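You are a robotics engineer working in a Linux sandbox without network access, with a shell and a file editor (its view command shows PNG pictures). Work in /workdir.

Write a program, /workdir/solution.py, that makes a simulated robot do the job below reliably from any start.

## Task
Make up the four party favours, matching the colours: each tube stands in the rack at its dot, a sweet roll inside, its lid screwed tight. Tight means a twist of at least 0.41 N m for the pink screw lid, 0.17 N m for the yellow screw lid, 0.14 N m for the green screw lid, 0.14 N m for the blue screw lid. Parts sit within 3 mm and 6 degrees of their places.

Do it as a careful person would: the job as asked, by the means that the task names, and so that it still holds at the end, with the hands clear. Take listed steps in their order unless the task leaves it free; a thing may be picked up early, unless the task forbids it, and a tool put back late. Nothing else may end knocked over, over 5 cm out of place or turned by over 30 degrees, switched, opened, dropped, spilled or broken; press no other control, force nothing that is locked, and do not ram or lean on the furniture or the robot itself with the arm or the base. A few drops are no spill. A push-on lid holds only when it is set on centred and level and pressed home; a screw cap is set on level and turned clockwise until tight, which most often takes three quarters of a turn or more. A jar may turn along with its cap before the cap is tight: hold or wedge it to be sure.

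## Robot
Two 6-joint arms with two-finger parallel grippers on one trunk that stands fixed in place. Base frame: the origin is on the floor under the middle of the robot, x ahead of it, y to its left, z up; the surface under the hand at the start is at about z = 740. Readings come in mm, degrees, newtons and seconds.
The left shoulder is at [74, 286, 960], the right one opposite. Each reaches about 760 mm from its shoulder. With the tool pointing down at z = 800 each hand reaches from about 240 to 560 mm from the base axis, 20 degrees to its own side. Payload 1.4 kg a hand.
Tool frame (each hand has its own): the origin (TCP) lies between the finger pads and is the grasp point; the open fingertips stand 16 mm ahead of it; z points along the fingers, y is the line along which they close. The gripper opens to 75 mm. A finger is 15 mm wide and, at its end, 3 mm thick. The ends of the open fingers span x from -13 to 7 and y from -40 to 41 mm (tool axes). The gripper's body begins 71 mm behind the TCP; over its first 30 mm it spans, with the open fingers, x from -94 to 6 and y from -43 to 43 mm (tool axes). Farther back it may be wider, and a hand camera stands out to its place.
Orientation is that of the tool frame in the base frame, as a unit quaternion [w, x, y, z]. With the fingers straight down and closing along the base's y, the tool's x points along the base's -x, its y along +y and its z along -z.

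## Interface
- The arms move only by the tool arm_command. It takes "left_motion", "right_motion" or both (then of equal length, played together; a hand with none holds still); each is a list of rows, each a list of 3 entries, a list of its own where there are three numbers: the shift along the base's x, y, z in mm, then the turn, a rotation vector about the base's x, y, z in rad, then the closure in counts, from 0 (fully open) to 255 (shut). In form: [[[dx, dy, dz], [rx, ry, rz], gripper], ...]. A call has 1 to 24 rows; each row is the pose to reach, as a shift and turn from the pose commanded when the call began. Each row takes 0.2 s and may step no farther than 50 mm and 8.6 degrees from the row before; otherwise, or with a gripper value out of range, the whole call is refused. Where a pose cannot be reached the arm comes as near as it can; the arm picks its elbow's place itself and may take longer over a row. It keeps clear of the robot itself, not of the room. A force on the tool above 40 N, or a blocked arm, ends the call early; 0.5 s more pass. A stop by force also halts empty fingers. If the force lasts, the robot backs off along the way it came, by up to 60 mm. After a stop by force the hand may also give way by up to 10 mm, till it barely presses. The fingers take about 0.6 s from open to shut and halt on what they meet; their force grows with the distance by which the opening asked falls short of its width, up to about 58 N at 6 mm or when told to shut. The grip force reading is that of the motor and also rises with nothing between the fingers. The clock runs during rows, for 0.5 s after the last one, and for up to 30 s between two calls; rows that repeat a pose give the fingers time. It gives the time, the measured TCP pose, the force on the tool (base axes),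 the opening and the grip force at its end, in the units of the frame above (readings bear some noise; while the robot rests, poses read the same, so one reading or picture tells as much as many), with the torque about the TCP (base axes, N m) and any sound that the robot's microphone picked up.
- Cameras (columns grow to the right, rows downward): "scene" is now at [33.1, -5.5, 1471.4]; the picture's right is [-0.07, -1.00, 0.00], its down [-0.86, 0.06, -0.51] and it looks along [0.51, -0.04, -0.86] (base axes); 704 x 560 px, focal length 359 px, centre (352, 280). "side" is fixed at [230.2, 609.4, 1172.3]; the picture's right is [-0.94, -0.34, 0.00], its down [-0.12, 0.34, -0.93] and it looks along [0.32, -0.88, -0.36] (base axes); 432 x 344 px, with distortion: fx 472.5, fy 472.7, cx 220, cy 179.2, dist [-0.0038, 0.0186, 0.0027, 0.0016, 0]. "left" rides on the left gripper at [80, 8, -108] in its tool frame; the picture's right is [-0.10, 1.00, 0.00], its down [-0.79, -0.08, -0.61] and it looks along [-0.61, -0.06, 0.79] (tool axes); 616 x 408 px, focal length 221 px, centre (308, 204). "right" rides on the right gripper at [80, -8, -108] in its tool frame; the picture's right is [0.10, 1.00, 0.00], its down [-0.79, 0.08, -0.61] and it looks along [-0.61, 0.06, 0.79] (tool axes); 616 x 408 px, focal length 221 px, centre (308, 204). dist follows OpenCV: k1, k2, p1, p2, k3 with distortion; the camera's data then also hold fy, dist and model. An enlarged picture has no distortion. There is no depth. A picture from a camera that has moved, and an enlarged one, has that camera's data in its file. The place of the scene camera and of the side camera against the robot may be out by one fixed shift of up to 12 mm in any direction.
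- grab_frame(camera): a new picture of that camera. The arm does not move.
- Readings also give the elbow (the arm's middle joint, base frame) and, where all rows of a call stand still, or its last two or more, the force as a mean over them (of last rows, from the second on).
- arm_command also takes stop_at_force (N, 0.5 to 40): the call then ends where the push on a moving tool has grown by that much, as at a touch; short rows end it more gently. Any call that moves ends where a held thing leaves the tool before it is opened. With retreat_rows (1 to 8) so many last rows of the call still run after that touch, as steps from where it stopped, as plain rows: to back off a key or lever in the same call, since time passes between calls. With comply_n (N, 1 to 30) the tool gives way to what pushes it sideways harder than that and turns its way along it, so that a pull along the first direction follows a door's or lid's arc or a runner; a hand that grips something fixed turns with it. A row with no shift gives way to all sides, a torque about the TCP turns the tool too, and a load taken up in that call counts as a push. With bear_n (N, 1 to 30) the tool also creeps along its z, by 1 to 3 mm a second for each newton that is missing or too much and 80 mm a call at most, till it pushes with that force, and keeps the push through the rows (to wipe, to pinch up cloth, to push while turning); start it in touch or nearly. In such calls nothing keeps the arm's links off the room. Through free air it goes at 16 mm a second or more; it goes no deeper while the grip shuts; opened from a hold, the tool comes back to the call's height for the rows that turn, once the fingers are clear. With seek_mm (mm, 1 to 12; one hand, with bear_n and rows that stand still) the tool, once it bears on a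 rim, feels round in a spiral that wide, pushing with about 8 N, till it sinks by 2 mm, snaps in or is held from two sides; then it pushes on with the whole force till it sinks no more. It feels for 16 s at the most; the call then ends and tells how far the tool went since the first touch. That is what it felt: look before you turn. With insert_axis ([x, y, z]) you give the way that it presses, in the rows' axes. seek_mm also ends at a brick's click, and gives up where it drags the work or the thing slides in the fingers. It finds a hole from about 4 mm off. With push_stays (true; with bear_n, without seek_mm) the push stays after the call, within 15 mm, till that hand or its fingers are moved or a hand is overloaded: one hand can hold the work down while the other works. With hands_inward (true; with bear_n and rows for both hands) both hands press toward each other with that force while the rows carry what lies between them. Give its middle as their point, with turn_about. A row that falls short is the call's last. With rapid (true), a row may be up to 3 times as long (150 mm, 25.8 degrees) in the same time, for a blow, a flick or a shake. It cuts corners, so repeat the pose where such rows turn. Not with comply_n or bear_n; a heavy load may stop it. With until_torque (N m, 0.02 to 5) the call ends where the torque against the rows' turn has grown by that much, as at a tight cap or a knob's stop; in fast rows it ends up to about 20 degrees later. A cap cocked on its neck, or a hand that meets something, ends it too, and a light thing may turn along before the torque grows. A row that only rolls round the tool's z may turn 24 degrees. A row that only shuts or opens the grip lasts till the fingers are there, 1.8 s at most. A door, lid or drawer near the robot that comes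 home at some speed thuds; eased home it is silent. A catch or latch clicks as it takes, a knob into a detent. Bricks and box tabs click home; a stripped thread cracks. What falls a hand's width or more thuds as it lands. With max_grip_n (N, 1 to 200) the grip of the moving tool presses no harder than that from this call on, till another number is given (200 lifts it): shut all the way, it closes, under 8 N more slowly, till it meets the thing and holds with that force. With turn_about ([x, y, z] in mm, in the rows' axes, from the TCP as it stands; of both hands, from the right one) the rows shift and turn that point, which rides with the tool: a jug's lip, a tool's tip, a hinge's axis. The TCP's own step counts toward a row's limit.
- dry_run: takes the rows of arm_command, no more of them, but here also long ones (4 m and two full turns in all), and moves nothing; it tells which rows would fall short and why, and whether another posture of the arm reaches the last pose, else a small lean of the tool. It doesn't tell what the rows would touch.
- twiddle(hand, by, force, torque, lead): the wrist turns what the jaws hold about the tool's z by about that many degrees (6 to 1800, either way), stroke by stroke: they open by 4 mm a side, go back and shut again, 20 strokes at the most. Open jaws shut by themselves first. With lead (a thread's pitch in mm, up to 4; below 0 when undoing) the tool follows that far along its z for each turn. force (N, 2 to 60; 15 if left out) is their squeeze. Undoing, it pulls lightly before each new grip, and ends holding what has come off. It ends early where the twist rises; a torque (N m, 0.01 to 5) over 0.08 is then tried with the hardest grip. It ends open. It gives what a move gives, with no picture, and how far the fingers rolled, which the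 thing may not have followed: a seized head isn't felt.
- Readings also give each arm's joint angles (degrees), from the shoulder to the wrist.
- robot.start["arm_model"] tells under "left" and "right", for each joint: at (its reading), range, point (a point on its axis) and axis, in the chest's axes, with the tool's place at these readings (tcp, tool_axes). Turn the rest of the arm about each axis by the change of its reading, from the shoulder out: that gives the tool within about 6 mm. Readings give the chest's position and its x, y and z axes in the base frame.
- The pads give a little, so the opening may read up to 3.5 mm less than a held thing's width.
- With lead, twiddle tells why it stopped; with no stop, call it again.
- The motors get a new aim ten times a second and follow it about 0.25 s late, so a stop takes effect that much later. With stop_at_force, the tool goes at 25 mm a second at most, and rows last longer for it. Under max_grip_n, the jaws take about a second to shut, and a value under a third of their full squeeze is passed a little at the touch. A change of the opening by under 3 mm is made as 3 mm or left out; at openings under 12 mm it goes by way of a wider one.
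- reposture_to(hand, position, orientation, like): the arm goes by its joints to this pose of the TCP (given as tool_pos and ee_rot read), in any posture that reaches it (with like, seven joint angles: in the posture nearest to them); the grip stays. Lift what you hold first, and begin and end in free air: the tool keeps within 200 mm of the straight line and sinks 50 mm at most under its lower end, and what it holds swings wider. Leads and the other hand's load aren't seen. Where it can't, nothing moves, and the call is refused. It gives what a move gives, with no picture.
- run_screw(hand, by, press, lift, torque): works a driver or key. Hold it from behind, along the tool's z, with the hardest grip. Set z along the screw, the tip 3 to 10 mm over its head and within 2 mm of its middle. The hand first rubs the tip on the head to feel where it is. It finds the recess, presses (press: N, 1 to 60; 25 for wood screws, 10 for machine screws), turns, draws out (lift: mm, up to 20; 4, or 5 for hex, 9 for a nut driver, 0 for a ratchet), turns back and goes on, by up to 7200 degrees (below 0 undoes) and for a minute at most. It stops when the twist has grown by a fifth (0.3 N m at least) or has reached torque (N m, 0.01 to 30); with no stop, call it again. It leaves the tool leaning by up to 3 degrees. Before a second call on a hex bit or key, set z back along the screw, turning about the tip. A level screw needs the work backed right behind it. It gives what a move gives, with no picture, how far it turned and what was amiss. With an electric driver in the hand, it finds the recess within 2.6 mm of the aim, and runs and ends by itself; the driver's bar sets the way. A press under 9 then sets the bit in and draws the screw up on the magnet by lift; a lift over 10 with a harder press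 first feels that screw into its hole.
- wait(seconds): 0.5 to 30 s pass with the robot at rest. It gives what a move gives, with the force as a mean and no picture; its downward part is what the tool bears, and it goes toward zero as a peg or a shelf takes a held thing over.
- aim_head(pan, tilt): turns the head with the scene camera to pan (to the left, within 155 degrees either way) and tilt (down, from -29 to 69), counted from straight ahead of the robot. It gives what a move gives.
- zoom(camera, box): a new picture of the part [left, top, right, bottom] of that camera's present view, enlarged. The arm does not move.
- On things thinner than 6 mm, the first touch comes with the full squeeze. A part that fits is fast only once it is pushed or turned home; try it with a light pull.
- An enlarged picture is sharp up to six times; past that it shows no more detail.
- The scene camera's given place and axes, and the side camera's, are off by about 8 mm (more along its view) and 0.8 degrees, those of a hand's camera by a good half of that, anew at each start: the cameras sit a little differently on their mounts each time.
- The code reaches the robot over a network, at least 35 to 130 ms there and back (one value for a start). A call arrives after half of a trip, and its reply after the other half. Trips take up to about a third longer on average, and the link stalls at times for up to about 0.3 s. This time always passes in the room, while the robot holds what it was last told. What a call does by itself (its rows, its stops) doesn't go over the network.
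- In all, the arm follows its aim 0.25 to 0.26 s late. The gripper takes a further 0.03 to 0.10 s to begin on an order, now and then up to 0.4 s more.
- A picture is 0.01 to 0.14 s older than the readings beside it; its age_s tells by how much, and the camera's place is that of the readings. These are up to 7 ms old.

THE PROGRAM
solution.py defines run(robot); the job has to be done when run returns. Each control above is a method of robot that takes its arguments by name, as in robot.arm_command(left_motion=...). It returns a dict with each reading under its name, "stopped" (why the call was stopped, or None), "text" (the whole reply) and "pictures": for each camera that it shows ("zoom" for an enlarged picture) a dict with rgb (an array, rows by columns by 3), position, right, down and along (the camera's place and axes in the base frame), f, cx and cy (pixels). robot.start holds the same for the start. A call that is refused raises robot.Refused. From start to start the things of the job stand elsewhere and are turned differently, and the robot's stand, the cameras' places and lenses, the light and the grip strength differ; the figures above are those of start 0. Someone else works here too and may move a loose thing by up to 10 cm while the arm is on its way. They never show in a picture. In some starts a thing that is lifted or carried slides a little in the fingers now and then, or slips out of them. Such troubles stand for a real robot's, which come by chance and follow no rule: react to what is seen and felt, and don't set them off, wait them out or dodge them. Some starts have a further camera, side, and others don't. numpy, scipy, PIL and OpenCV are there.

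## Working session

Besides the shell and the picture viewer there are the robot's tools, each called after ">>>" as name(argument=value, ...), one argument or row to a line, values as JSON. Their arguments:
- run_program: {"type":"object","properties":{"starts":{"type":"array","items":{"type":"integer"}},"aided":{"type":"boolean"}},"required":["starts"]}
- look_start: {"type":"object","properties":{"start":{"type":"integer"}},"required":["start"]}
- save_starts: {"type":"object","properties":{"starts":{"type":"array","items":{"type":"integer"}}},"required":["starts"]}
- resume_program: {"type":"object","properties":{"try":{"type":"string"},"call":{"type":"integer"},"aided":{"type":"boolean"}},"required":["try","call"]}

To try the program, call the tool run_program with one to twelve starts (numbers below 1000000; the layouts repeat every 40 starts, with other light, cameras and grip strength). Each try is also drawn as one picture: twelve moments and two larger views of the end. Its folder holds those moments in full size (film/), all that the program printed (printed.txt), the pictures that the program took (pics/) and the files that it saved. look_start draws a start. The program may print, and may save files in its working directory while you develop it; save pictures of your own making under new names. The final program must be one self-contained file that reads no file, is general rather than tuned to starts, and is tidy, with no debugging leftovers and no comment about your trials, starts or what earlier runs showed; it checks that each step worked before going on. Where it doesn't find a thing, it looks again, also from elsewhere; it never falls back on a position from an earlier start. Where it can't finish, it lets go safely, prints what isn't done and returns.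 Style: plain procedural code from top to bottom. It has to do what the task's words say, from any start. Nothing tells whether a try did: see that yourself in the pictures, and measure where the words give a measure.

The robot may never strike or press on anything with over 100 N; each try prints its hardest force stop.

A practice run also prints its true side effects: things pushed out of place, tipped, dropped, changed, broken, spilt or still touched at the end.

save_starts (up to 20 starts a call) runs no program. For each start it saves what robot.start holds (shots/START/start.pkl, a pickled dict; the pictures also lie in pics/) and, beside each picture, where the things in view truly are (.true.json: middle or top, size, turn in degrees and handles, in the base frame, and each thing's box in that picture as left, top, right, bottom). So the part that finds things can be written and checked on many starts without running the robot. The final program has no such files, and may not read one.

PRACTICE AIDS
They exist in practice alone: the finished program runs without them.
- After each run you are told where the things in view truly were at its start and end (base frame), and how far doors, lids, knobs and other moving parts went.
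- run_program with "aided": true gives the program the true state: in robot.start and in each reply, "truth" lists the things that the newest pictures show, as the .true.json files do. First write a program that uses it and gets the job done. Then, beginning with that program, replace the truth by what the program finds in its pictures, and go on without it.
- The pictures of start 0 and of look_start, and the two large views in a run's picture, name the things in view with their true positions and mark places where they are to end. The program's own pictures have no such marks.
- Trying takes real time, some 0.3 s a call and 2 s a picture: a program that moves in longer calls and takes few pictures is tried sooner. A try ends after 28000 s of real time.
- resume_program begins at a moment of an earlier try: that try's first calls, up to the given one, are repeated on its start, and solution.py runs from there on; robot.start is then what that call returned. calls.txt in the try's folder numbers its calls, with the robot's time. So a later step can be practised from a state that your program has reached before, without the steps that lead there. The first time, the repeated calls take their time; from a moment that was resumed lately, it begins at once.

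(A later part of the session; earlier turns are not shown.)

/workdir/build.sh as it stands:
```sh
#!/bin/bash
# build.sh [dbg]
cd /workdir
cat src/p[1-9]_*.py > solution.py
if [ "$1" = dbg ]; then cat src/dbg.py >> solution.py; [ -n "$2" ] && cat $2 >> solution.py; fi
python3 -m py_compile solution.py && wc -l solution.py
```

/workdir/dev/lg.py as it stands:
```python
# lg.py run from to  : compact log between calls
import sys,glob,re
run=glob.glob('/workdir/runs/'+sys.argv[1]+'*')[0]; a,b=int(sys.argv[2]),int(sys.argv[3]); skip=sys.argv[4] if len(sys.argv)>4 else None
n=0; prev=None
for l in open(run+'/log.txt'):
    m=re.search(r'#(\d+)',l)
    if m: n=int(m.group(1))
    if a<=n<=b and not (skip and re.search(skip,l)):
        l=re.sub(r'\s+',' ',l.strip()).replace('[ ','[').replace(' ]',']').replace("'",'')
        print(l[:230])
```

```bash
cd /workdir/dev; python3 lg.py 032_start141 768 802 | cut -c1-200
```

```text
#768 1211.4 r n3 [437.4 123.8 977.5] err [1. 0.2 1.5] 0.3 j6 -13 F [-3.4 -2.4 -1.9] Tz 0.01 0.01 gap 39.8 35.5
#769 1215.2 r n16 [556.3 -94.7 973.6] err [-1.5 0.5 -2.4] 0.4 j6 -13 F [3.4 1.4 0.1] Tz -0.01 0.04 gap 39.8 35.5
#770 1217.0 r n6 [558. -96.6 898.6] err [0.2 -1.4 2.6] 0.4 j6 -13 F [-1. 0.6 1.3] Tz -0.01 0.02 gap 39.8 35.6
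fit #771 yellow capped q1.04 [561.3 -93.5 806.7] moved [-0.2 0. 0.1] lean [0.3 -0.3] lid 75.1 lid [574, -106, 892] y-46 t0 | roll [573, -103, 850] y110 t1 | tube [574, -106, 853] y-117 t0
fit #771 brown rack q0.88 [569.5 -62.2 738.6] moved [-0.2 -1.3 -1.4] lean [0.2 0.3]
both: [0.1 0.7 33.9]
learn r brown rack [-0.2 -1.3 -1.4] -> [-0.2 -1.1 -1.3] [0.2 0.3]
> line_up
#772 1218.5 r n3 [556.5 -90.9 884.9] err [-0.1 0.4 0.] 0.3 j6 -13 F [0.5 -0.9 -0.7] Tz 0.02 0.01 gap 39.8 35.6
#773 1220.2 r n6 [558.5 -95.4 877.1] err [0. 0.5 0.2] 0.3 j6 -13 F [-0.9 0.4 -0.1] Tz -0.02 0.02 gap 39.8 35.8
fit #774 yellow capped q1.12 [561.9 -93.4 785.3] moved [-0.2 -0.2 0.1] lean [0. 0.3] lid 75.1 lid [574, -105, 870] y-46 t0 | roll [573, -102, 828] y110 t0 | tube [574, -105, 831] y-118 t0
fit #774 brown rack q0.90 [569.7 -62.1 738.8] moved [0.2 -0.1 0.1] lean [0.2 0.4]
both: [0.4 0.3 12.3]
SETTLED yellow 0 -0.38 0.92
> line_up
#775 1222.3 r n6 [558.7 -95.7 869.] err [-0.2 0.1 -0.3] 0.3 j6 -14 F [-0.9 0.3 0.4] Tz -0.06 -0.03 gap 39.8 35.3
fit #776 yellow capped q1.13 [561.7 -94.1 777.1] moved [0.2 0.1 -0.1] lean [0.4 0.6] lid 75.2 lid [575, -105, 862] y-46 t0 | roll [574, -103, 820] y110 t0 | tube [574, -106, 823] y-117 t0
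fit #776 brown rack q0.80 [569.7 -62.1 738.7] moved [-0.1 -0. -0.1] lean [0.2 0.4]
both: [-0.2 0.2 4.1]
> sink
#777 1224.9 r n7 [560.6 -94.5 859.1] err [1.9 1.3 5.2] 0.8 j6 -14 F [-3.8 -2.1 7.8] Tz -0.02 -0.02 gap 39.8 35.2
fit #778 yellow capped q1.10 [562.6 -93.7 767.3] moved [-0.7 -0.6 0.1] lean [1.1 1.3] lid 75.2 lid [576, -105, 854] y-45 t1 | roll [575, -103, 812] y111 t1 | tube [576, -105, 815] y-117 t1
fit #778 brown rack q0.39 [568.8 -62.1 737.3] moved [-0.8 0.1 -1.4] lean [0.2 0.5]
TROUBLE #778 the brown rack isnt where it was
sunk 11 CAUGHT
#779 1227.0 r n4 [559.2 -95.4 866.9] err [-1.4 -0.9 -7.9] 0.6 j6 -14 F [-0.1 0.7 -1.2] Tz -0.01 0.04 gap 39.8 35.9
fit #780 yellow capped q1.08 [560.3 -95.2 775.1] moved [-0.1 -0.2 0.1] lean [1.5 1.6] lid 75.2 lid [575, -105, 859] y-45 t2 | roll [573, -103, 817] y111 t2 | tube [574, -106, 820] y-117 t2
fit #780 brown rack q0.45 [570.4 -62.1 739.4] moved [0.7 0.1 0.7] lean [0.2 0.4]
both: [-1.9 2.1 1.5]
> line_up
#781 1229.4 r n6 [560.4 -95.8 872.2] err [0.1 -0.4 2.4] 0.6 j6 -13 F [-1.6 -0.9 -0.3] Tz -0.02 0.01 gap 39.8 35.4
fit #782 yellow capped q1.11 [563.7 -94.2 780.6] moved [-0.1 -0.1 0.1] lean [0.1 0.6] lid 75.1 lid [576, -106, 866] y-46 t0 | roll [575, -103, 823] y110 t0 | tube [576, -106, 826] y-118 t0
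fit #782 brown rack q0.80 [569.9 -62. 739.1] moved [-0.5 0. -0.3] lean [0.2 0.4]
both: [-0. -1.7 7.2]
#783 1231.8 r n6 [559.4 -95.5 870.8] err [-0.4 -0. 0.5] 0.3 j6 -13 F [0.8 -0.1 -0.2] Tz -0.02 -0.01 gap 39.8 35.0
fit #784 yellow capped q1.13 [563. -93.3 779.2] moved [0.1 -0. -0.] lean [-0. 0.2] lid 75.1 lid [575, -105, 864] y-46 t0 | roll [574, -103, 822] y110 t0 | tube [575, -105, 825] y-117 t0
fit #784 brown rack q0.82 [569.7 -62.1 739.1] moved [-0.2 -0. 0.] lean [0.1 0.4]
both: [0.8 -0.8 5.8]
> sink
#785 1234.2 r n8 [561.1 -93.8 858.8] err [1.7 1.8 4.9] 0.7 j6 -13 F [-2.7 -1.1 9.1] Tz 0.0 0.01 gap 39.8 35.0
fit #786 yellow capped q1.20 [562.8 -93.2 767.4] moved [-1. -0.8 0.] lean [1.2 1.4] lid 75.2 lid [577, -104, 854] y-45 t1 | roll [575, -102, 812] y110 t1 | tube [576, -104, 815] y-117 t1
fit #786 brown rack q0.34 [569. -62.5 737.4] moved [-0.7 -0.3 -1.7] lean [0.2 0.6]
TROUBLE #786 the brown rack isnt where it was
sunk 11 CAUGHT
#787 1236.3 r n4 [560.1 -94. 867.7] err [-1. -0.2 -7.1] 0.6 j6 -13 F [5.7 2.9 -1.5] Tz 0.02 -0.02 gap 39.8 35.8
fit #788 yellow capped q1.13 [560.8 -93.6 776.3] moved [-0.1 -0.1 0.] lean [1.8 1.5] lid 75.1 lid [575, -104, 860] y-45 t2 | roll [573, -103, 818] y110 t2 | tube [574, -105, 821] y-117 t2
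fit #788 brown rack q0.77 [570. -61.4 739.9] moved [0.2 0.6 0.8] lean [0.1 0.4]
both: [-0.7 1.5 2.1]
> line_up
#789 1238.7 r n6 [557.9 -97.1 872.] err [-0.4 -1.1 2.] 0.4 j6 -13 F [0.1 -0.1 0.7] Tz -0.04 -0.04 gap 39.8 35.6
fit #790 yellow capped q1.09 [561. -95.5 780.7] moved [-0.1 -0.1 0.1] lean [0.2 0.5] lid 75.1 lid [573, -107, 866] y-46 t1 | roll [572, -105, 823] y110 t0 | tube [573, -107, 826] y-117 t1
fit #790 brown rack q0.77 [569.9 -62. 739.1] moved [0. -0.6 -0.8] lean [0.2 0.4]
both: [-2. 0.8 7.4]
#791 1241.1 r n6 [557. -96.4 869.8] err [-1.1 0.2 -0.1] 0.3 j6 -13 F [0.5 1.2 0.9] Tz -0.04 -0.01 gap 39.8 35.4
fit #792 yellow capped q1.10 [560.1 -94.2 778.5] moved [0.1 0. -0.] lean [0.2 0.2] lid 75.0 lid [573, -106, 864] y-45 t0 | roll [572, -104, 821] y111 t0 | tube [573, -106, 824] y-117 t0
fit #792 brown rack q0.77 [569.8 -61.8 738.9] moved [-0.2 0.2 -0.2] lean [0.1 0.4]
both: [-1. 1.7 5.4]
#793 1243.5 r n6 [558.1 -95.4 867.9] err [0.5 0.7 -1.3] 0.1 j6 -13 F [-0.5 0.2 0.1] Tz -0.04 -0.02 gap 39.8 35.6
fit #794 yellow capped q1.12 [561.6 -93.6 776.6] moved [0. 0. -0.] lean [0. 0.5] lid 75.1 lid [574, -105, 862] y-45 t0 | roll [573, -103, 819] y110 t0 | tube [574, -105, 822] y-117 t0
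fit #794 brown rack q0.85 [569.8 -62.1 738.9] moved [0.1 -0.2 -0.] lean [0.2 0.4]
both: [0. 0.5 3.4]
> sink
#795 1245.8 r n7 [559.1 -96.4 855.4] err [1. -0.9 2.] 0.3 j6 -13 F [0.2 0.5 -0.2] Tz -0.02 0.03 gap 39.8 35.5
fit #796 yellow capped q0.99 [563. -93.8 763.9] moved [0.5 0.4 -0.3] lean [-0. 0.2] lid 75.2 lid [575, -106, 849] y-46 t0 | roll [574, -104, 807] y110 t0 | tube [575, -107, 810] y-117 t0
fit #796 brown rack q0.32 [569.5 -61.6 738.8] moved [-0.3 0.4 -0.] lean [0.2 0.4]
TROUBLE #796 the brown rack isnt where it was
sunk 11 free
#797 1248.0 r n5 [558.9 -97.3 845.1] err [-0.9 0.7 -0.6] 0.2 j6 -13 F [-0.2 0.4 0.5] Tz 0.0 0.03 gap 39.8 35.7
fit #798 yellow capped q1.00 [563.2 -94.4 753.4] moved [0.1 0.2 -0.1] lean [-0.3 0.] lid 75.3 lid [575, -107, 839] y-45 t0 | roll [574, -105, 797] y111 t0 | tube [575, -107, 800] y-117 t0
fit #798 brown rack q0.35 [570.1 -61.7 738.5] moved [0.3 0.4 -0.3] lean [0.2 0.5]
TROUBLE #798 the brown rack isnt where it was
> sink
#799 1250.0 r n4 [558.9 -97.3 838.9] err [0.1 0. 0.] 0.2 j6 -13 F [-0.7 0.2 0.5] Tz -0.01 0.02 gap 39.8 35.3
fit #800 yellow capped q1.02 [563.1 -94. 747.2] moved [0. 0. 0.] lean [-0.2 -0.2] lid 75.4 lid [575, -107, 833] y-45 t0 | roll [574, -105, 791] y111 t0 | tube [575, -107, 794] y-117 t0
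fit #800 brown rack q0.27 [569.6 -61.7 738.7] moved [-0.2 0.4 -0.1] lean [0.2 0.5]
TROUBLE #800 the brown rack isnt where it was
sunk 26.0 free
> let_go
#801 1251.8 r n2 [559.4 -97.2 838.7] err [0.5 0.1 -0.1] 0.2 j6 -13 F [0.1 0.8 0.6] Tz -0.02 0.0 gap 55.0 0.0
#802 1253.4 r n5 [561.3 -96.7 882.5] err [1.9 0.5 -1.6] 0.3 j6 -13 F [0.6 -0.1 -0.4] Tz 0.01 0.01 gap 55.0 0.1
```

```bash
cd /workdir/dev; grep -n "stopped in\|stopped" ../runs/032_start121/log.txt | grep -v "as was asked" | cut -c1-420; grep -n "TROUBLE" ../runs/032_start121/log.txt
```

```text
367:  #247 364.2 l n4 [498.6 134.  876.7] err [-0.1 -0.2  1.1] 0.2 j6 -2 F [-1.2  0.1  0.4] Tz 0.0 -0.01 gap 20.6 0.0  stopped in row 4 (left hand): the held thing left the tool; the commanded pose is now the measured one
1052:  #702 1110.6 r n4 [ 340.  -138.3  839.2] err [-0.8 -1.7  0.3] 0.2 j6 -4 F [-0.6  0.1  0.5] Tz -0.01 0.01 gap 0.0 44.1  stopped in row 4 (right hand): the held thing left the tool; the commanded pose is now the measured one
1132:  #749 1175.4 r n3 [340.5  32.3 760. ] err [ 0.5  0.8 -0.8] 0.8 j6 3 F [3.7 3.9 0.6] Tz -0.01 -0.01 gap 39.7 38.6 {'max_grip_n': 42} stopped in row 1 (right hand): the force on the tool passed its limit at 40 N (the readings are from after the stop); the commanded pose is now the measured one
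366:TROUBLE #247 it slipped out of the fingers
986:TROUBLE #652 the blue tube isn't where it was
992:TROUBLE #656 the blue tube isn't where it was
1051:TROUBLE #702 it slipped out of the fingers
```

```bash
cd /workdir/dev; python3 lg.py 032_start121 738 760 | cut -c1-230; sed -n 1,58p ../src/p6_job.py; grep -n "def squeeze" -A22 ../src/p5_motion.py;  grep -n "def set_gap" -A22 ../src/p5_motion.py
```

```text
#738 1158.1 l n5 [424.2 -30.7 934.3] err [1.2 0.1 1.7] 0.2 j6 -4 F [-6.1 6.1 -1.8] Tz -0.02 0.02 gap 35.1 0.0
#739 1163.3 l n23 [243.7 437.2 1019.6] err [-0.1 0.4 -0.2] 0.3 j6 -31 F [2.3 0.9 2.8] Tz 0.0 0.03 gap 35.1 0.0
SURVEY #741 rack [591.4 29.8] p:rac[597 128]1.00 y:rac[593 62]1.00 g:rac[589 -3]1.00 b:lid[344 30]0.94,fil[421 -31]0.66
true blue lid [351, 24, 749] y-102 t0 | roll [430, -37, 782] y129 t0 | tube [429, -37, 785] y-101 t0
STEP blue right room 25 lid -> filled [421.3 -31.6 820.] tilt 0
> approach
#742 1165.2 r n2 [242. -409.7 1019.4] err [-0. -0. -0.] 0.1 j6 -31 F [0.1 0.8 0.6] Tz -0.01 0.02 gap 57.1 0.0
#743 1170.0 r n21 [343.4 30.1 864.7] err [-0.7 -0.3 0.7] 0.5 j6 2 F [-1.5 -3.5 -0.2] Tz -0.01 0.02 gap 57.1 0.1
#744 1171.3 r n4 [343.6 30.2 804.5] err [-0.4 -0.2 0.5] 0.3 j6 3 F [-1.1 -1.7 0.5] Tz -0.01 -0.01 gap 57.1 0.1
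fit #745 blue lid q0.91 [341. 30.9 740.4] moved [-3. 0.4 0.4] lean [0. 0.1] lid [351, 24, 749] y-102 t0 | roll [430, -37, 782] y129 t0 | tube [429, -37, 785] y-101 t0
learn r blue lid [-3. 0.4 0.4] -> [-2.7 0.4 0.3] [0. 0.1]
#746 1172.4 r n2 [343.2 30.8 782.6] err [1.8 -0. 0.2] 0.4 j6 2 F [0.4 0.4 0.2] Tz 0.0 0.0 gap 57.1 0.1
> close_in
fit #747 blue lid q0.81 [340.4 31.4 740.3] moved [-1. 0.6 -0.1] lean [0. 0.2] lid [351, 24, 749] y-102 t0 | roll [430, -37, 782] y129 t0 | tube [429, -37, 785] y-101 t0
#748 1174.2 r n2 [339.9 31.5 760.8] err [-0.5 0.1 1.1] 0.3 j6 3 F [-0.5 1. 1.3] Tz 0.0 0.03 gap 57.1 0.0 {stop_at_force: 20}
#749 1175.4 r n3 [340.5 32.3 760.] err [0.5 0.8 -0.8] 0.8 j6 3 F [3.7 3.9 0.6] Tz -0.01 -0.01 gap 39.7 38.6 {max_grip_n: 42} stopped in row 1 (right hand): the force on the tool passed its limit at 40 N (the readings are from afte
> lift
#750 1176.8 r n4 [340.1 31.2 780.6] err [-0.4 -1.2 -1.4] 0.2 j6 3 F [3.3 3.1 -2.4] Tz -0.03 0.01 gap 39.7 38.6
fit #751 blue lid q0.83 [340.4 31.5 762.2] moved [0.3 1.4 1.3] lean [-0.3 0.4] lid [350, 24, 770] y-103 t2 | roll [430, -37, 782] y129 t0 | tube [429, -37, 785] y-101 t0
> bring_over
#752 1178.9 r n7 [339.8 31.4 880.3] err [-0.3 0.3 -0.3] 0.1 j6 3 F [0.3 -0.9 -1.4] Tz 0.04 -0.01 gap 39.7 38.5
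#753 1180.8 r n7 [421.7 -31.7 882.2] err [0.6 0.3 1.6] 0.3 j6 1 F [-2. -1.5 -1.] Tz 0.04 -0.01 gap 39.7 38.5
fit #754 blue lid q0.84 [422. -31.3 863.7] moved [-0. 0.1 -0.1] lean [-0.6 0.6] lid [430, -38, 873] y-115 t1 | roll [430, -37, 782] y129 t0 | tube [429, -37, 785] y-101 t0
fit #754 blue filled q1.01 [420.9 -30.5 739.8] moved [-0.3 1. -0.2] lean [0.1 -0.1] lid [430, -38, 873] y-115 t1 | roll [430, -37, 782] y129 t0 | tube [429, -37, 785] y-101 t0
both: [0.9 -0.6 33.9]
learn r blue filled [-0.3 1. -0.2] -> [-0.3 0.9 -0.2] [0.1 -0.1]
> line_up
#755 1182.1 r n3 [418. -29.6 866.6] err [-0. -2.3 -1.8] 0.5 j6 1 F [3.6 2.3 -0.3] Tz 0.01 0.01 gap 39.7 39.6
#756 1183.9 r n6 [420.8 -29.8 861.5] err [-0.2 1.6 1.2] 0.5 j6 2 F [1.4 1.4 0.5] Tz -0.03 0.03 gap 39.7 38.6
fit #757 blue lid q0.79 [420.8 -29.2 843.2] moved [-0. -0.1 0.2] lean [0.3 -0.3] lid [428, -35, 852] y-115 t0 | roll [430, -37, 782] y129 t0 | tube [429, -37, 785] y-101 t0
fit #757 blue filled q1.05 [421.7 -31.5 739.9] moved [0.7 -1.1 0.1] lean [0.1 -0.2] lid [428, -35, 852] y-115 t0 | roll [430, -37, 782] y129 t0 | tube [429, -37, 785] y-101 t0
both: [-0.9 2.7 13.2]
> line_up
#758 1185.9 r n6 [421.2 -31.7 854.1] err [-0.5 0.7 1.3] 0.3 j6 1 F [1.3 0.9 1.3] Tz -0.01 -0.01 gap 39.7 38.6
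fit #759 blue lid q0.74 [421.2 -31.1 835.7] moved [-0. 0. 0.] lean [0.5 -0.1] lid [429, -36, 845] y-115 t0 | roll [430, -37, 782] y129 t0 | tube [429, -37, 785] y-101 t0
fit #759 blue filled q1.04 [421.4 -32.2 739.8] moved [-0.2 -0.6 -0.1] lean [0.1 -0.1] lid [429, -36, 845] y-115 t0 | roll [430, -37, 782] y129 t0 | tube [429, -37, 785] y-101 t0
both: [-0.4 1.3 5.9]
#760 1187.9 r n6 [422. -33.2 853.3] err [0.7 -0.6 0.2] 0.4 j6 1 F [1.1 1. 0.5] Tz 0.0 0.04 gap 39.7 38.7


# ---------------------------------------------------------------- the steps of the job

def first_sight(hand, mapped, seen):
    """Learn from the first sighting of a mapped thing; the step's plan holds only if it hasn't been moved."""
    seen = learn(hand, mapped, seen)
    require(np.linalg.norm(middle(seen) - middle(mapped)) < 22, f"the {name(mapped)} isn't where the map has it")
    return seen


def over(thing, R, clear):
    """The grasp pose, raised till the fingertips are so far above the thing."""
    p = grasp_point(thing, R)
    tips = p[2] + min((R @ [x, 0, 16])[2] for x in (-6, 8))
    return p + UP * (body_points(thing)[:, 2].max() + clear - tips), R


def approach(robot, world, hand, thing, R):
    """Bring the open hand just above a mapped thing; returns it as seen, and the tool's axes set true to it."""
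    set_gap(robot, hand, opening(thing['kind'], 90 - angle_between(thing['frame'][:, 2], R[:, 1])))
    travel(robot, world, hand, *over(thing, R, 30))
    seen = first_sight(hand, thing, see(robot, hand, thing, 40, 2))
    R = onto(thing['frame'][:, 2], seen['frame'][:, 2]) @ R
    move(robot, hand, *over(seen, R, 8))
    return seen, R


def close_in(robot, hand, thing, R, force):
    """From just above a thing, make sure that it keeps still, come down round it and grip it."""
    for _ in range(4):
        before, thing = thing, see(robot, hand, thing, 20)
        R = onto(before['frame'][:, 2], thing['frame'][:, 2]) @ R
        if np.linalg.norm(over(thing, R, 8)[0] - tool(hand)[0]) > 4:
            move(robot, hand, *over(thing, R, 8))
        if np.linalg.norm(middle(thing) - middle(before)) < 6:
            move(robot, hand, grasp_point(thing, R), R, 1.8, stop_at_force=20)
            HANDS[hand]['origin'] = None
            squeeze(robot, hand, thing, force, 2 * BULK[thing['kind']][0])
            return thing
    require(False, f'the {name(thing)} is moving')


def check_load(robot, hand):
    """See how the load hangs; where the picture doesn't tell, the fingers still feel that it is there."""
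    with contextlib.suppress(RuntimeError):
        take(hand, see(robot, hand, held(hand), 14, 4))


def lift(robot, hand, mapped, height):
    HANDS[hand]['origin'] = mapped
    shift_by(robot, hand, height * UP, step=15)
    check_load(robot, hand)


def check_tube_follows(robot, hand, standing):
    """After lifting a favour by a lid that may be loose: if the tube still stands there, only the lid is held."""
    favour = held(hand)
86:def squeeze(robot, hand, thing, force, width):
87-    """Shut the fingers on a thing, check its width and note how it lies in the hand."""
88-    HANDS[hand].update(closure=255, width=width)
89-    play(robot, hand, [tool(hand)] * 3, max_grip_n=force)
90-    require(abs(gap(hand) + 1 - width) < 4, 'the grip has the wrong width')
91-    p, R = tool(hand)
92-    axis = thing['frame'][:, 2]
93-    spin = onto(axis, unit(axis - (axis @ R[:, 1]) * R[:, 1]))
94-    take(hand, {**thing, 'foot': p + spin @ (thing['foot'] - p), 'frame': spin @ thing['frame']})
95-
96-
97-def take(hand, thing):
98-    p, R = tool(hand)
99-    HANDS[hand]['load'] = {**thing, 'foot': R.T @ (thing['foot'] - p), 'frame': R.T @ thing['frame']}
100-
101-
102-def held(hand):
103-    """The hand's load where it is now."""
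104-    p, R = tool(hand)
105-    load = HANDS[hand]['load']
106-    return {**load, 'foot': p + R @ load['foot'], 'frame': R @ load['frame']}
107-
108-
81:def set_gap(robot, hand, width):
82-    HANDS[hand].update(closure=int(round(255 * (1 - min(width, 75) / 75))), load=None)
83-    play(robot, hand, [tool(hand)] * 2)
84-
85-
86-def squeeze(robot, hand, thing, force, width):
87-    """Shut the fingers on a thing, check its width and note how it lies in the hand."""
88-    HANDS[hand].update(closure=255, width=width)
89-    play(robot, hand, [tool(hand)] * 3, max_grip_n=force)
90-    require(abs(gap(hand) + 1 - width) < 4, 'the grip has the wrong width')
91-    p, R = tool(hand)
92-    axis = thing['frame'][:, 2]
93-    spin = onto(axis, unit(axis - (axis @ R[:, 1]) * R[:, 1]))
94-    take(hand, {**thing, 'foot': p + spin @ (thing['foot'] - p), 'frame': spin @ thing['frame']})
95-
96-
97-def take(hand, thing):
98-    p, R = tool(hand)
99-    HANDS[hand]['load'] = {**thing, 'foot': R.T @ (thing['foot'] - p), 'frame': R.T @ thing['frame']}
100-
101-
102-def held(hand):
103-    """The hand's load where it is now."""
```

```bash
cd /workdir; cp -r src bak/src11; ./build.sh; python3 - <<'E'
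import ast,re,builtins
src=open('solution.py').read(); tree=ast.parse(src)
defs=[n.name for n in tree.body if isinstance(n,ast.FunctionDef)]+[t.id for n in tree.body if isinstance(n,ast.Assign) for t in n.targets if isinstance(t,ast.Name)]
loads=[n.id for n in ast.walk(tree) if isinstance(n,ast.Name) and isinstance(n.ctx,ast.Load)]
print('unused',[d for d in defs if d not in loads]); print('dups',[d for d in set(defs) if defs.count(d)>1])
for f in tree.body:
    if isinstance(f,ast.FunctionDef):
        L={n.id for n in ast.walk(f) if isinstance(n,ast.Name) and isinstance(n.ctx,ast.Load)}
        S={n.id for n in ast.walk(f) if isinstance(n,ast.Name) and isinstance(n.ctx,ast.Store)}|{a.arg for a in f.args.args}
        u=S-L-{'_'}
        if u: print(f.name,'unused locals',u)
print('max line',max(map(len,src.split('\n'))), len(src.split('\n')))
print([l.strip() for l in src.split('\n') if re.search(r'\bopen\(|truth|pickle|print\(|sleep|\bstart \d|trial|earlier run',l)])
E
python3 -m pyflakes solution.py 2>&1 | head; sed -n '/^def tighten/,$p' solution.py
```

```text
1651 solution.py
unused ['run']
dups []
max line 129 1652
["print(f'{trouble}; looking again')", "print('Not finished: ' + ', '.join(missing) if missing else 'All four favours are tight and stand in the rack.')"]
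python3.13: No module named pyflakes
def tighten(robot, hand, colour, span):
    """Turn the lid against the other hand, stroke by stroke, till the twist shows that it is tight."""
    R_first, straining = tool(hand)[1], 0
    for _ in range(8):
        favour = held(hand)
        squeeze(robot, hand, favour, 200, 2 * BULK['lid'][0])
        p, R = tool(hand)
        for _ in range(60):
            turned = np.degrees(Rotation.from_matrix(tool(hand)[1] @ R.T).as_rotvec() @ R[:, 2])
            if turned > span - 6:
                break
            step = 3 if twist_on(hand) > 0.1 else 7
            play(robot, hand, [(p, turn(R[:, 2], turned + angle) @ R) for angle in (step / 2, step, step)])
            straining += twist_on(hand) > TIGHT[colour] + 0.05
            if twist_on(hand) > TIGHT[colour] + 0.19 or straining > 14:
                return
        set_gap(robot, hand, opening('capped') - 4)
        move(robot, hand, p, R_first)
        favour = see(robot, hand, favour, 16, 3)
        R = onto(-R_first[:, 2], favour['frame'][:, 2]) @ R_first
        move(robot, hand, grasp_point(favour, R), R, 1.5)
        take(hand, favour)
    require(False, "the lid won't get tight")


def release_side(robot, hand):
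    """Open the hand that holds from the side and draw it back."""
    set_gap(robot, hand, 62)
    p, R = tool(hand)
    move(robot, hand, p - 70 * R[:, 2], R)
    HANDS[hand]['beside'] = False
    inner = p - 230 * unit(R[:, 2] * [1, 1, 0])
    move(robot, hand, np.array([inner[0], inner[1], 1000.0]), attitude(heading(R[:, 2]), 35))
    park(robot, None, hand)


def close_favour(robot, world, hand, favour, tight):
    """Screw a resting lid down, tighten it in the air and stand the favour back."""
    meeting = plan_meeting(world, hand, favour)
    require(meeting, 'there is no room for both hands')
    screw_down(robot, world, hand, favour)
    first, last = meeting['yaws']
    travel(robot, world, hand, *pose_to_stand(hand, meeting['foot'], held(hand)['frame'][:, 2], attitude(first, 0)), favour)
    other = OTHER[hand]
    hold_from_side(robot, other, held(hand), meeting['side'])
    tighten(robot, hand, favour['colour'], first - last)
    tight.add(favour['colour'])
    release_side(robot, other)
    put_down(robot, world, hand)


def clear_hands(robot, world):
    """After a step has been broken off: put down what the hands hold and draw them clear."""
    for hand in SIDE:
        if HANDS[hand]['beside']:
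            top = OTHER[hand]
            if HANDS[hand]['load'] and not HANDS[top]['load']:
                favour, HANDS[hand]['load'] = held(hand), None
                squeeze(robot, top, favour, GRIP['capped'][1], 2 * BULK['lid'][0])
            release_side(robot, hand)
    for hand in SIDE:
        if HANDS[hand]['load'] and HANDS[hand]['origin']:
            put_down(robot, world, hand)
        elif tool(hand)[0][2] < 900 or HANDS[hand]['load']:
            if HANDS[hand]['closure'] == 255:
                set_gap(robot, hand, HANDS[hand]['width'] + 12)
            move(robot, hand, *raised(hand, tool(hand), tool(hand)[0][2] + 40), step=20)


# ---------------------------------------------------------------- choosing what to do

def next_step(world, colour, tight):
    """The next step for one colour, as a plan with its clearance."""
    parts, rack = world['parts'][colour], world['rack']
    for thing in parts.values():
        if not upright(thing):
            return plan_stand_up(world, thing)
    if colour in tight:
        return plan_transfer(world, parts['capped'], thing_at('capped', colour, hole(rack, colour)), rack)
    tube = parts.get('tube') or parts.get('filled') or parts['capped']
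    hand = screwing_hand(world, tube)
    if not hand:
        return {**plan_move_aside(world, tube, screwing_hand), 'loose': 'capped' in parts}
    if 'capped' in parts:
        return {'room': ROOMY, 'hand': hand, 'screw': tube}
    kind, height = ('roll', 30) if 'roll' in parts else ('lid', LID_REST)
    return plan_transfer(world, parts[kind], thing_at(kind, colour, point_on(tube, height)), tube)


def make_room(world, colour, tight):
    """A step that moves one of the colour's parts, or a neighbour, so that its next step has room."""
    def suits(world, there):
        plan = next_step(world, colour, tight)
        return plan['room'] >= ROOMY and ('screw' in plan or plan['target'] or name(plan['thing']) != name(there))

    def distance(thing):
        return min(np.linalg.norm(thing['foot'] - part['foot']) for part in world['parts'][colour].values())

    loose = [thing for owner, parts in world['parts'].items() for kind, thing in parts.items()
             if upright(thing) and kind != 'racked' and (kind != 'capped' or owner in tight)]
    for thing in sorted(loose, key=distance)[:7]:
        if thing['colour'] == colour or suits(changed(world, {**thing, 'foot': -UP}), thing):
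            plan = plan_move_aside(world, thing, suits, spacing=70)
            if plan['room'] >= 5:
                return plan
    return NO_PLAN


def choose_step(world, tight, efforts):
    """The step that has room, for the favour that is furthest on and has given the least trouble."""
    parts = world['parts']
    waiting = [colour for colour in COLOURS if parts[colour] and 'racked' not in parts[colour] and efforts[colour] < 24]
    best = NO_PLAN
    for planner in (next_step, make_room):
        for colour in sorted(waiting, key=lambda colour: (efforts[colour] // 8, len(parts[colour]))):
            best = max(best, {**planner(world, colour, tight), 'colour': colour}, key=lambda plan: plan['room'])
            if best['room'] >= (ROOMY if planner is next_step else 5):
                return best
        if best['room'] >= 5:
            break
    return best if best['room'] > 1 else None


def undone(world, tight):
    return [colour for colour in COLOURS if colour not in tight or 'racked' not in world['parts'][colour]]


def get_ready(robot):
    """Measure the hands' cameras, take the hands out of the way and face the table."""
    for hand in sorted(SIDE, key=lambda hand: abs(tool(hand)[0][1])):
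        calibrate(robot, hand)
        park(robot, None, hand)
    NOW.update(robot.aim_head(pan=0, tilt=60))
    NOW['scene'] = robot.grab_frame(camera='scene')['pictures']['scene']


def run(robot):
    for record in (NOW, SIGHTINGS, FAILED_GRASPS):
        record.clear()
    NOW.update(robot.start)
    ERRORS[:] = 0
    for hand in SIDE:
        HANDS[hand] = {'closure': 0, 'load': None, 'width': 0, 'origin': None, 'beside': False, 'mount': np.zeros(6)}

    troubles = (RuntimeError, ValueError, cv2.error, robot.Refused)
    world, tight, efforts, troubled, fruitless = None, set(), dict.fromkeys(COLOURS, 0), False, 0
    for _ in range(70):
        plan = None
        try:
            if 'scene' not in NOW:
                get_ready(robot)
            clear_hands(robot, world)
            world, troubled = survey(robot, world, tight, troubled), False
            if not SIGHTINGS:
                for hand in SIDE:
                    learn_arm(robot, hand)
            plan = choose_step(world, tight, efforts)
            fruitless = 0 if plan else fruitless + 1
            if fruitless > 2 or not undone(world, tight):
                break
            require(plan, 'no step can be taken')
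            efforts[plan['colour']] += 1
            if 'screw' in plan:
                close_favour(robot, world, plan['hand'], plan['screw'], tight)
            else:
                transfer(robot, world, plan)
        except troubles as trouble:
            print(f'{trouble}; looking again')
            troubled = True
            if plan and 'thing' in plan:
                FAILED_GRASPS.extend((name(plan['thing']), plan[end]) for end in ('start', 'end'))

    with contextlib.suppress(*troubles):
        clear_hands(robot, world)
    missing = undone(world, tight)
    print('Not finished: ' + ', '.join(missing) if missing else 'All four favours are tight and stand in the rack.')
```

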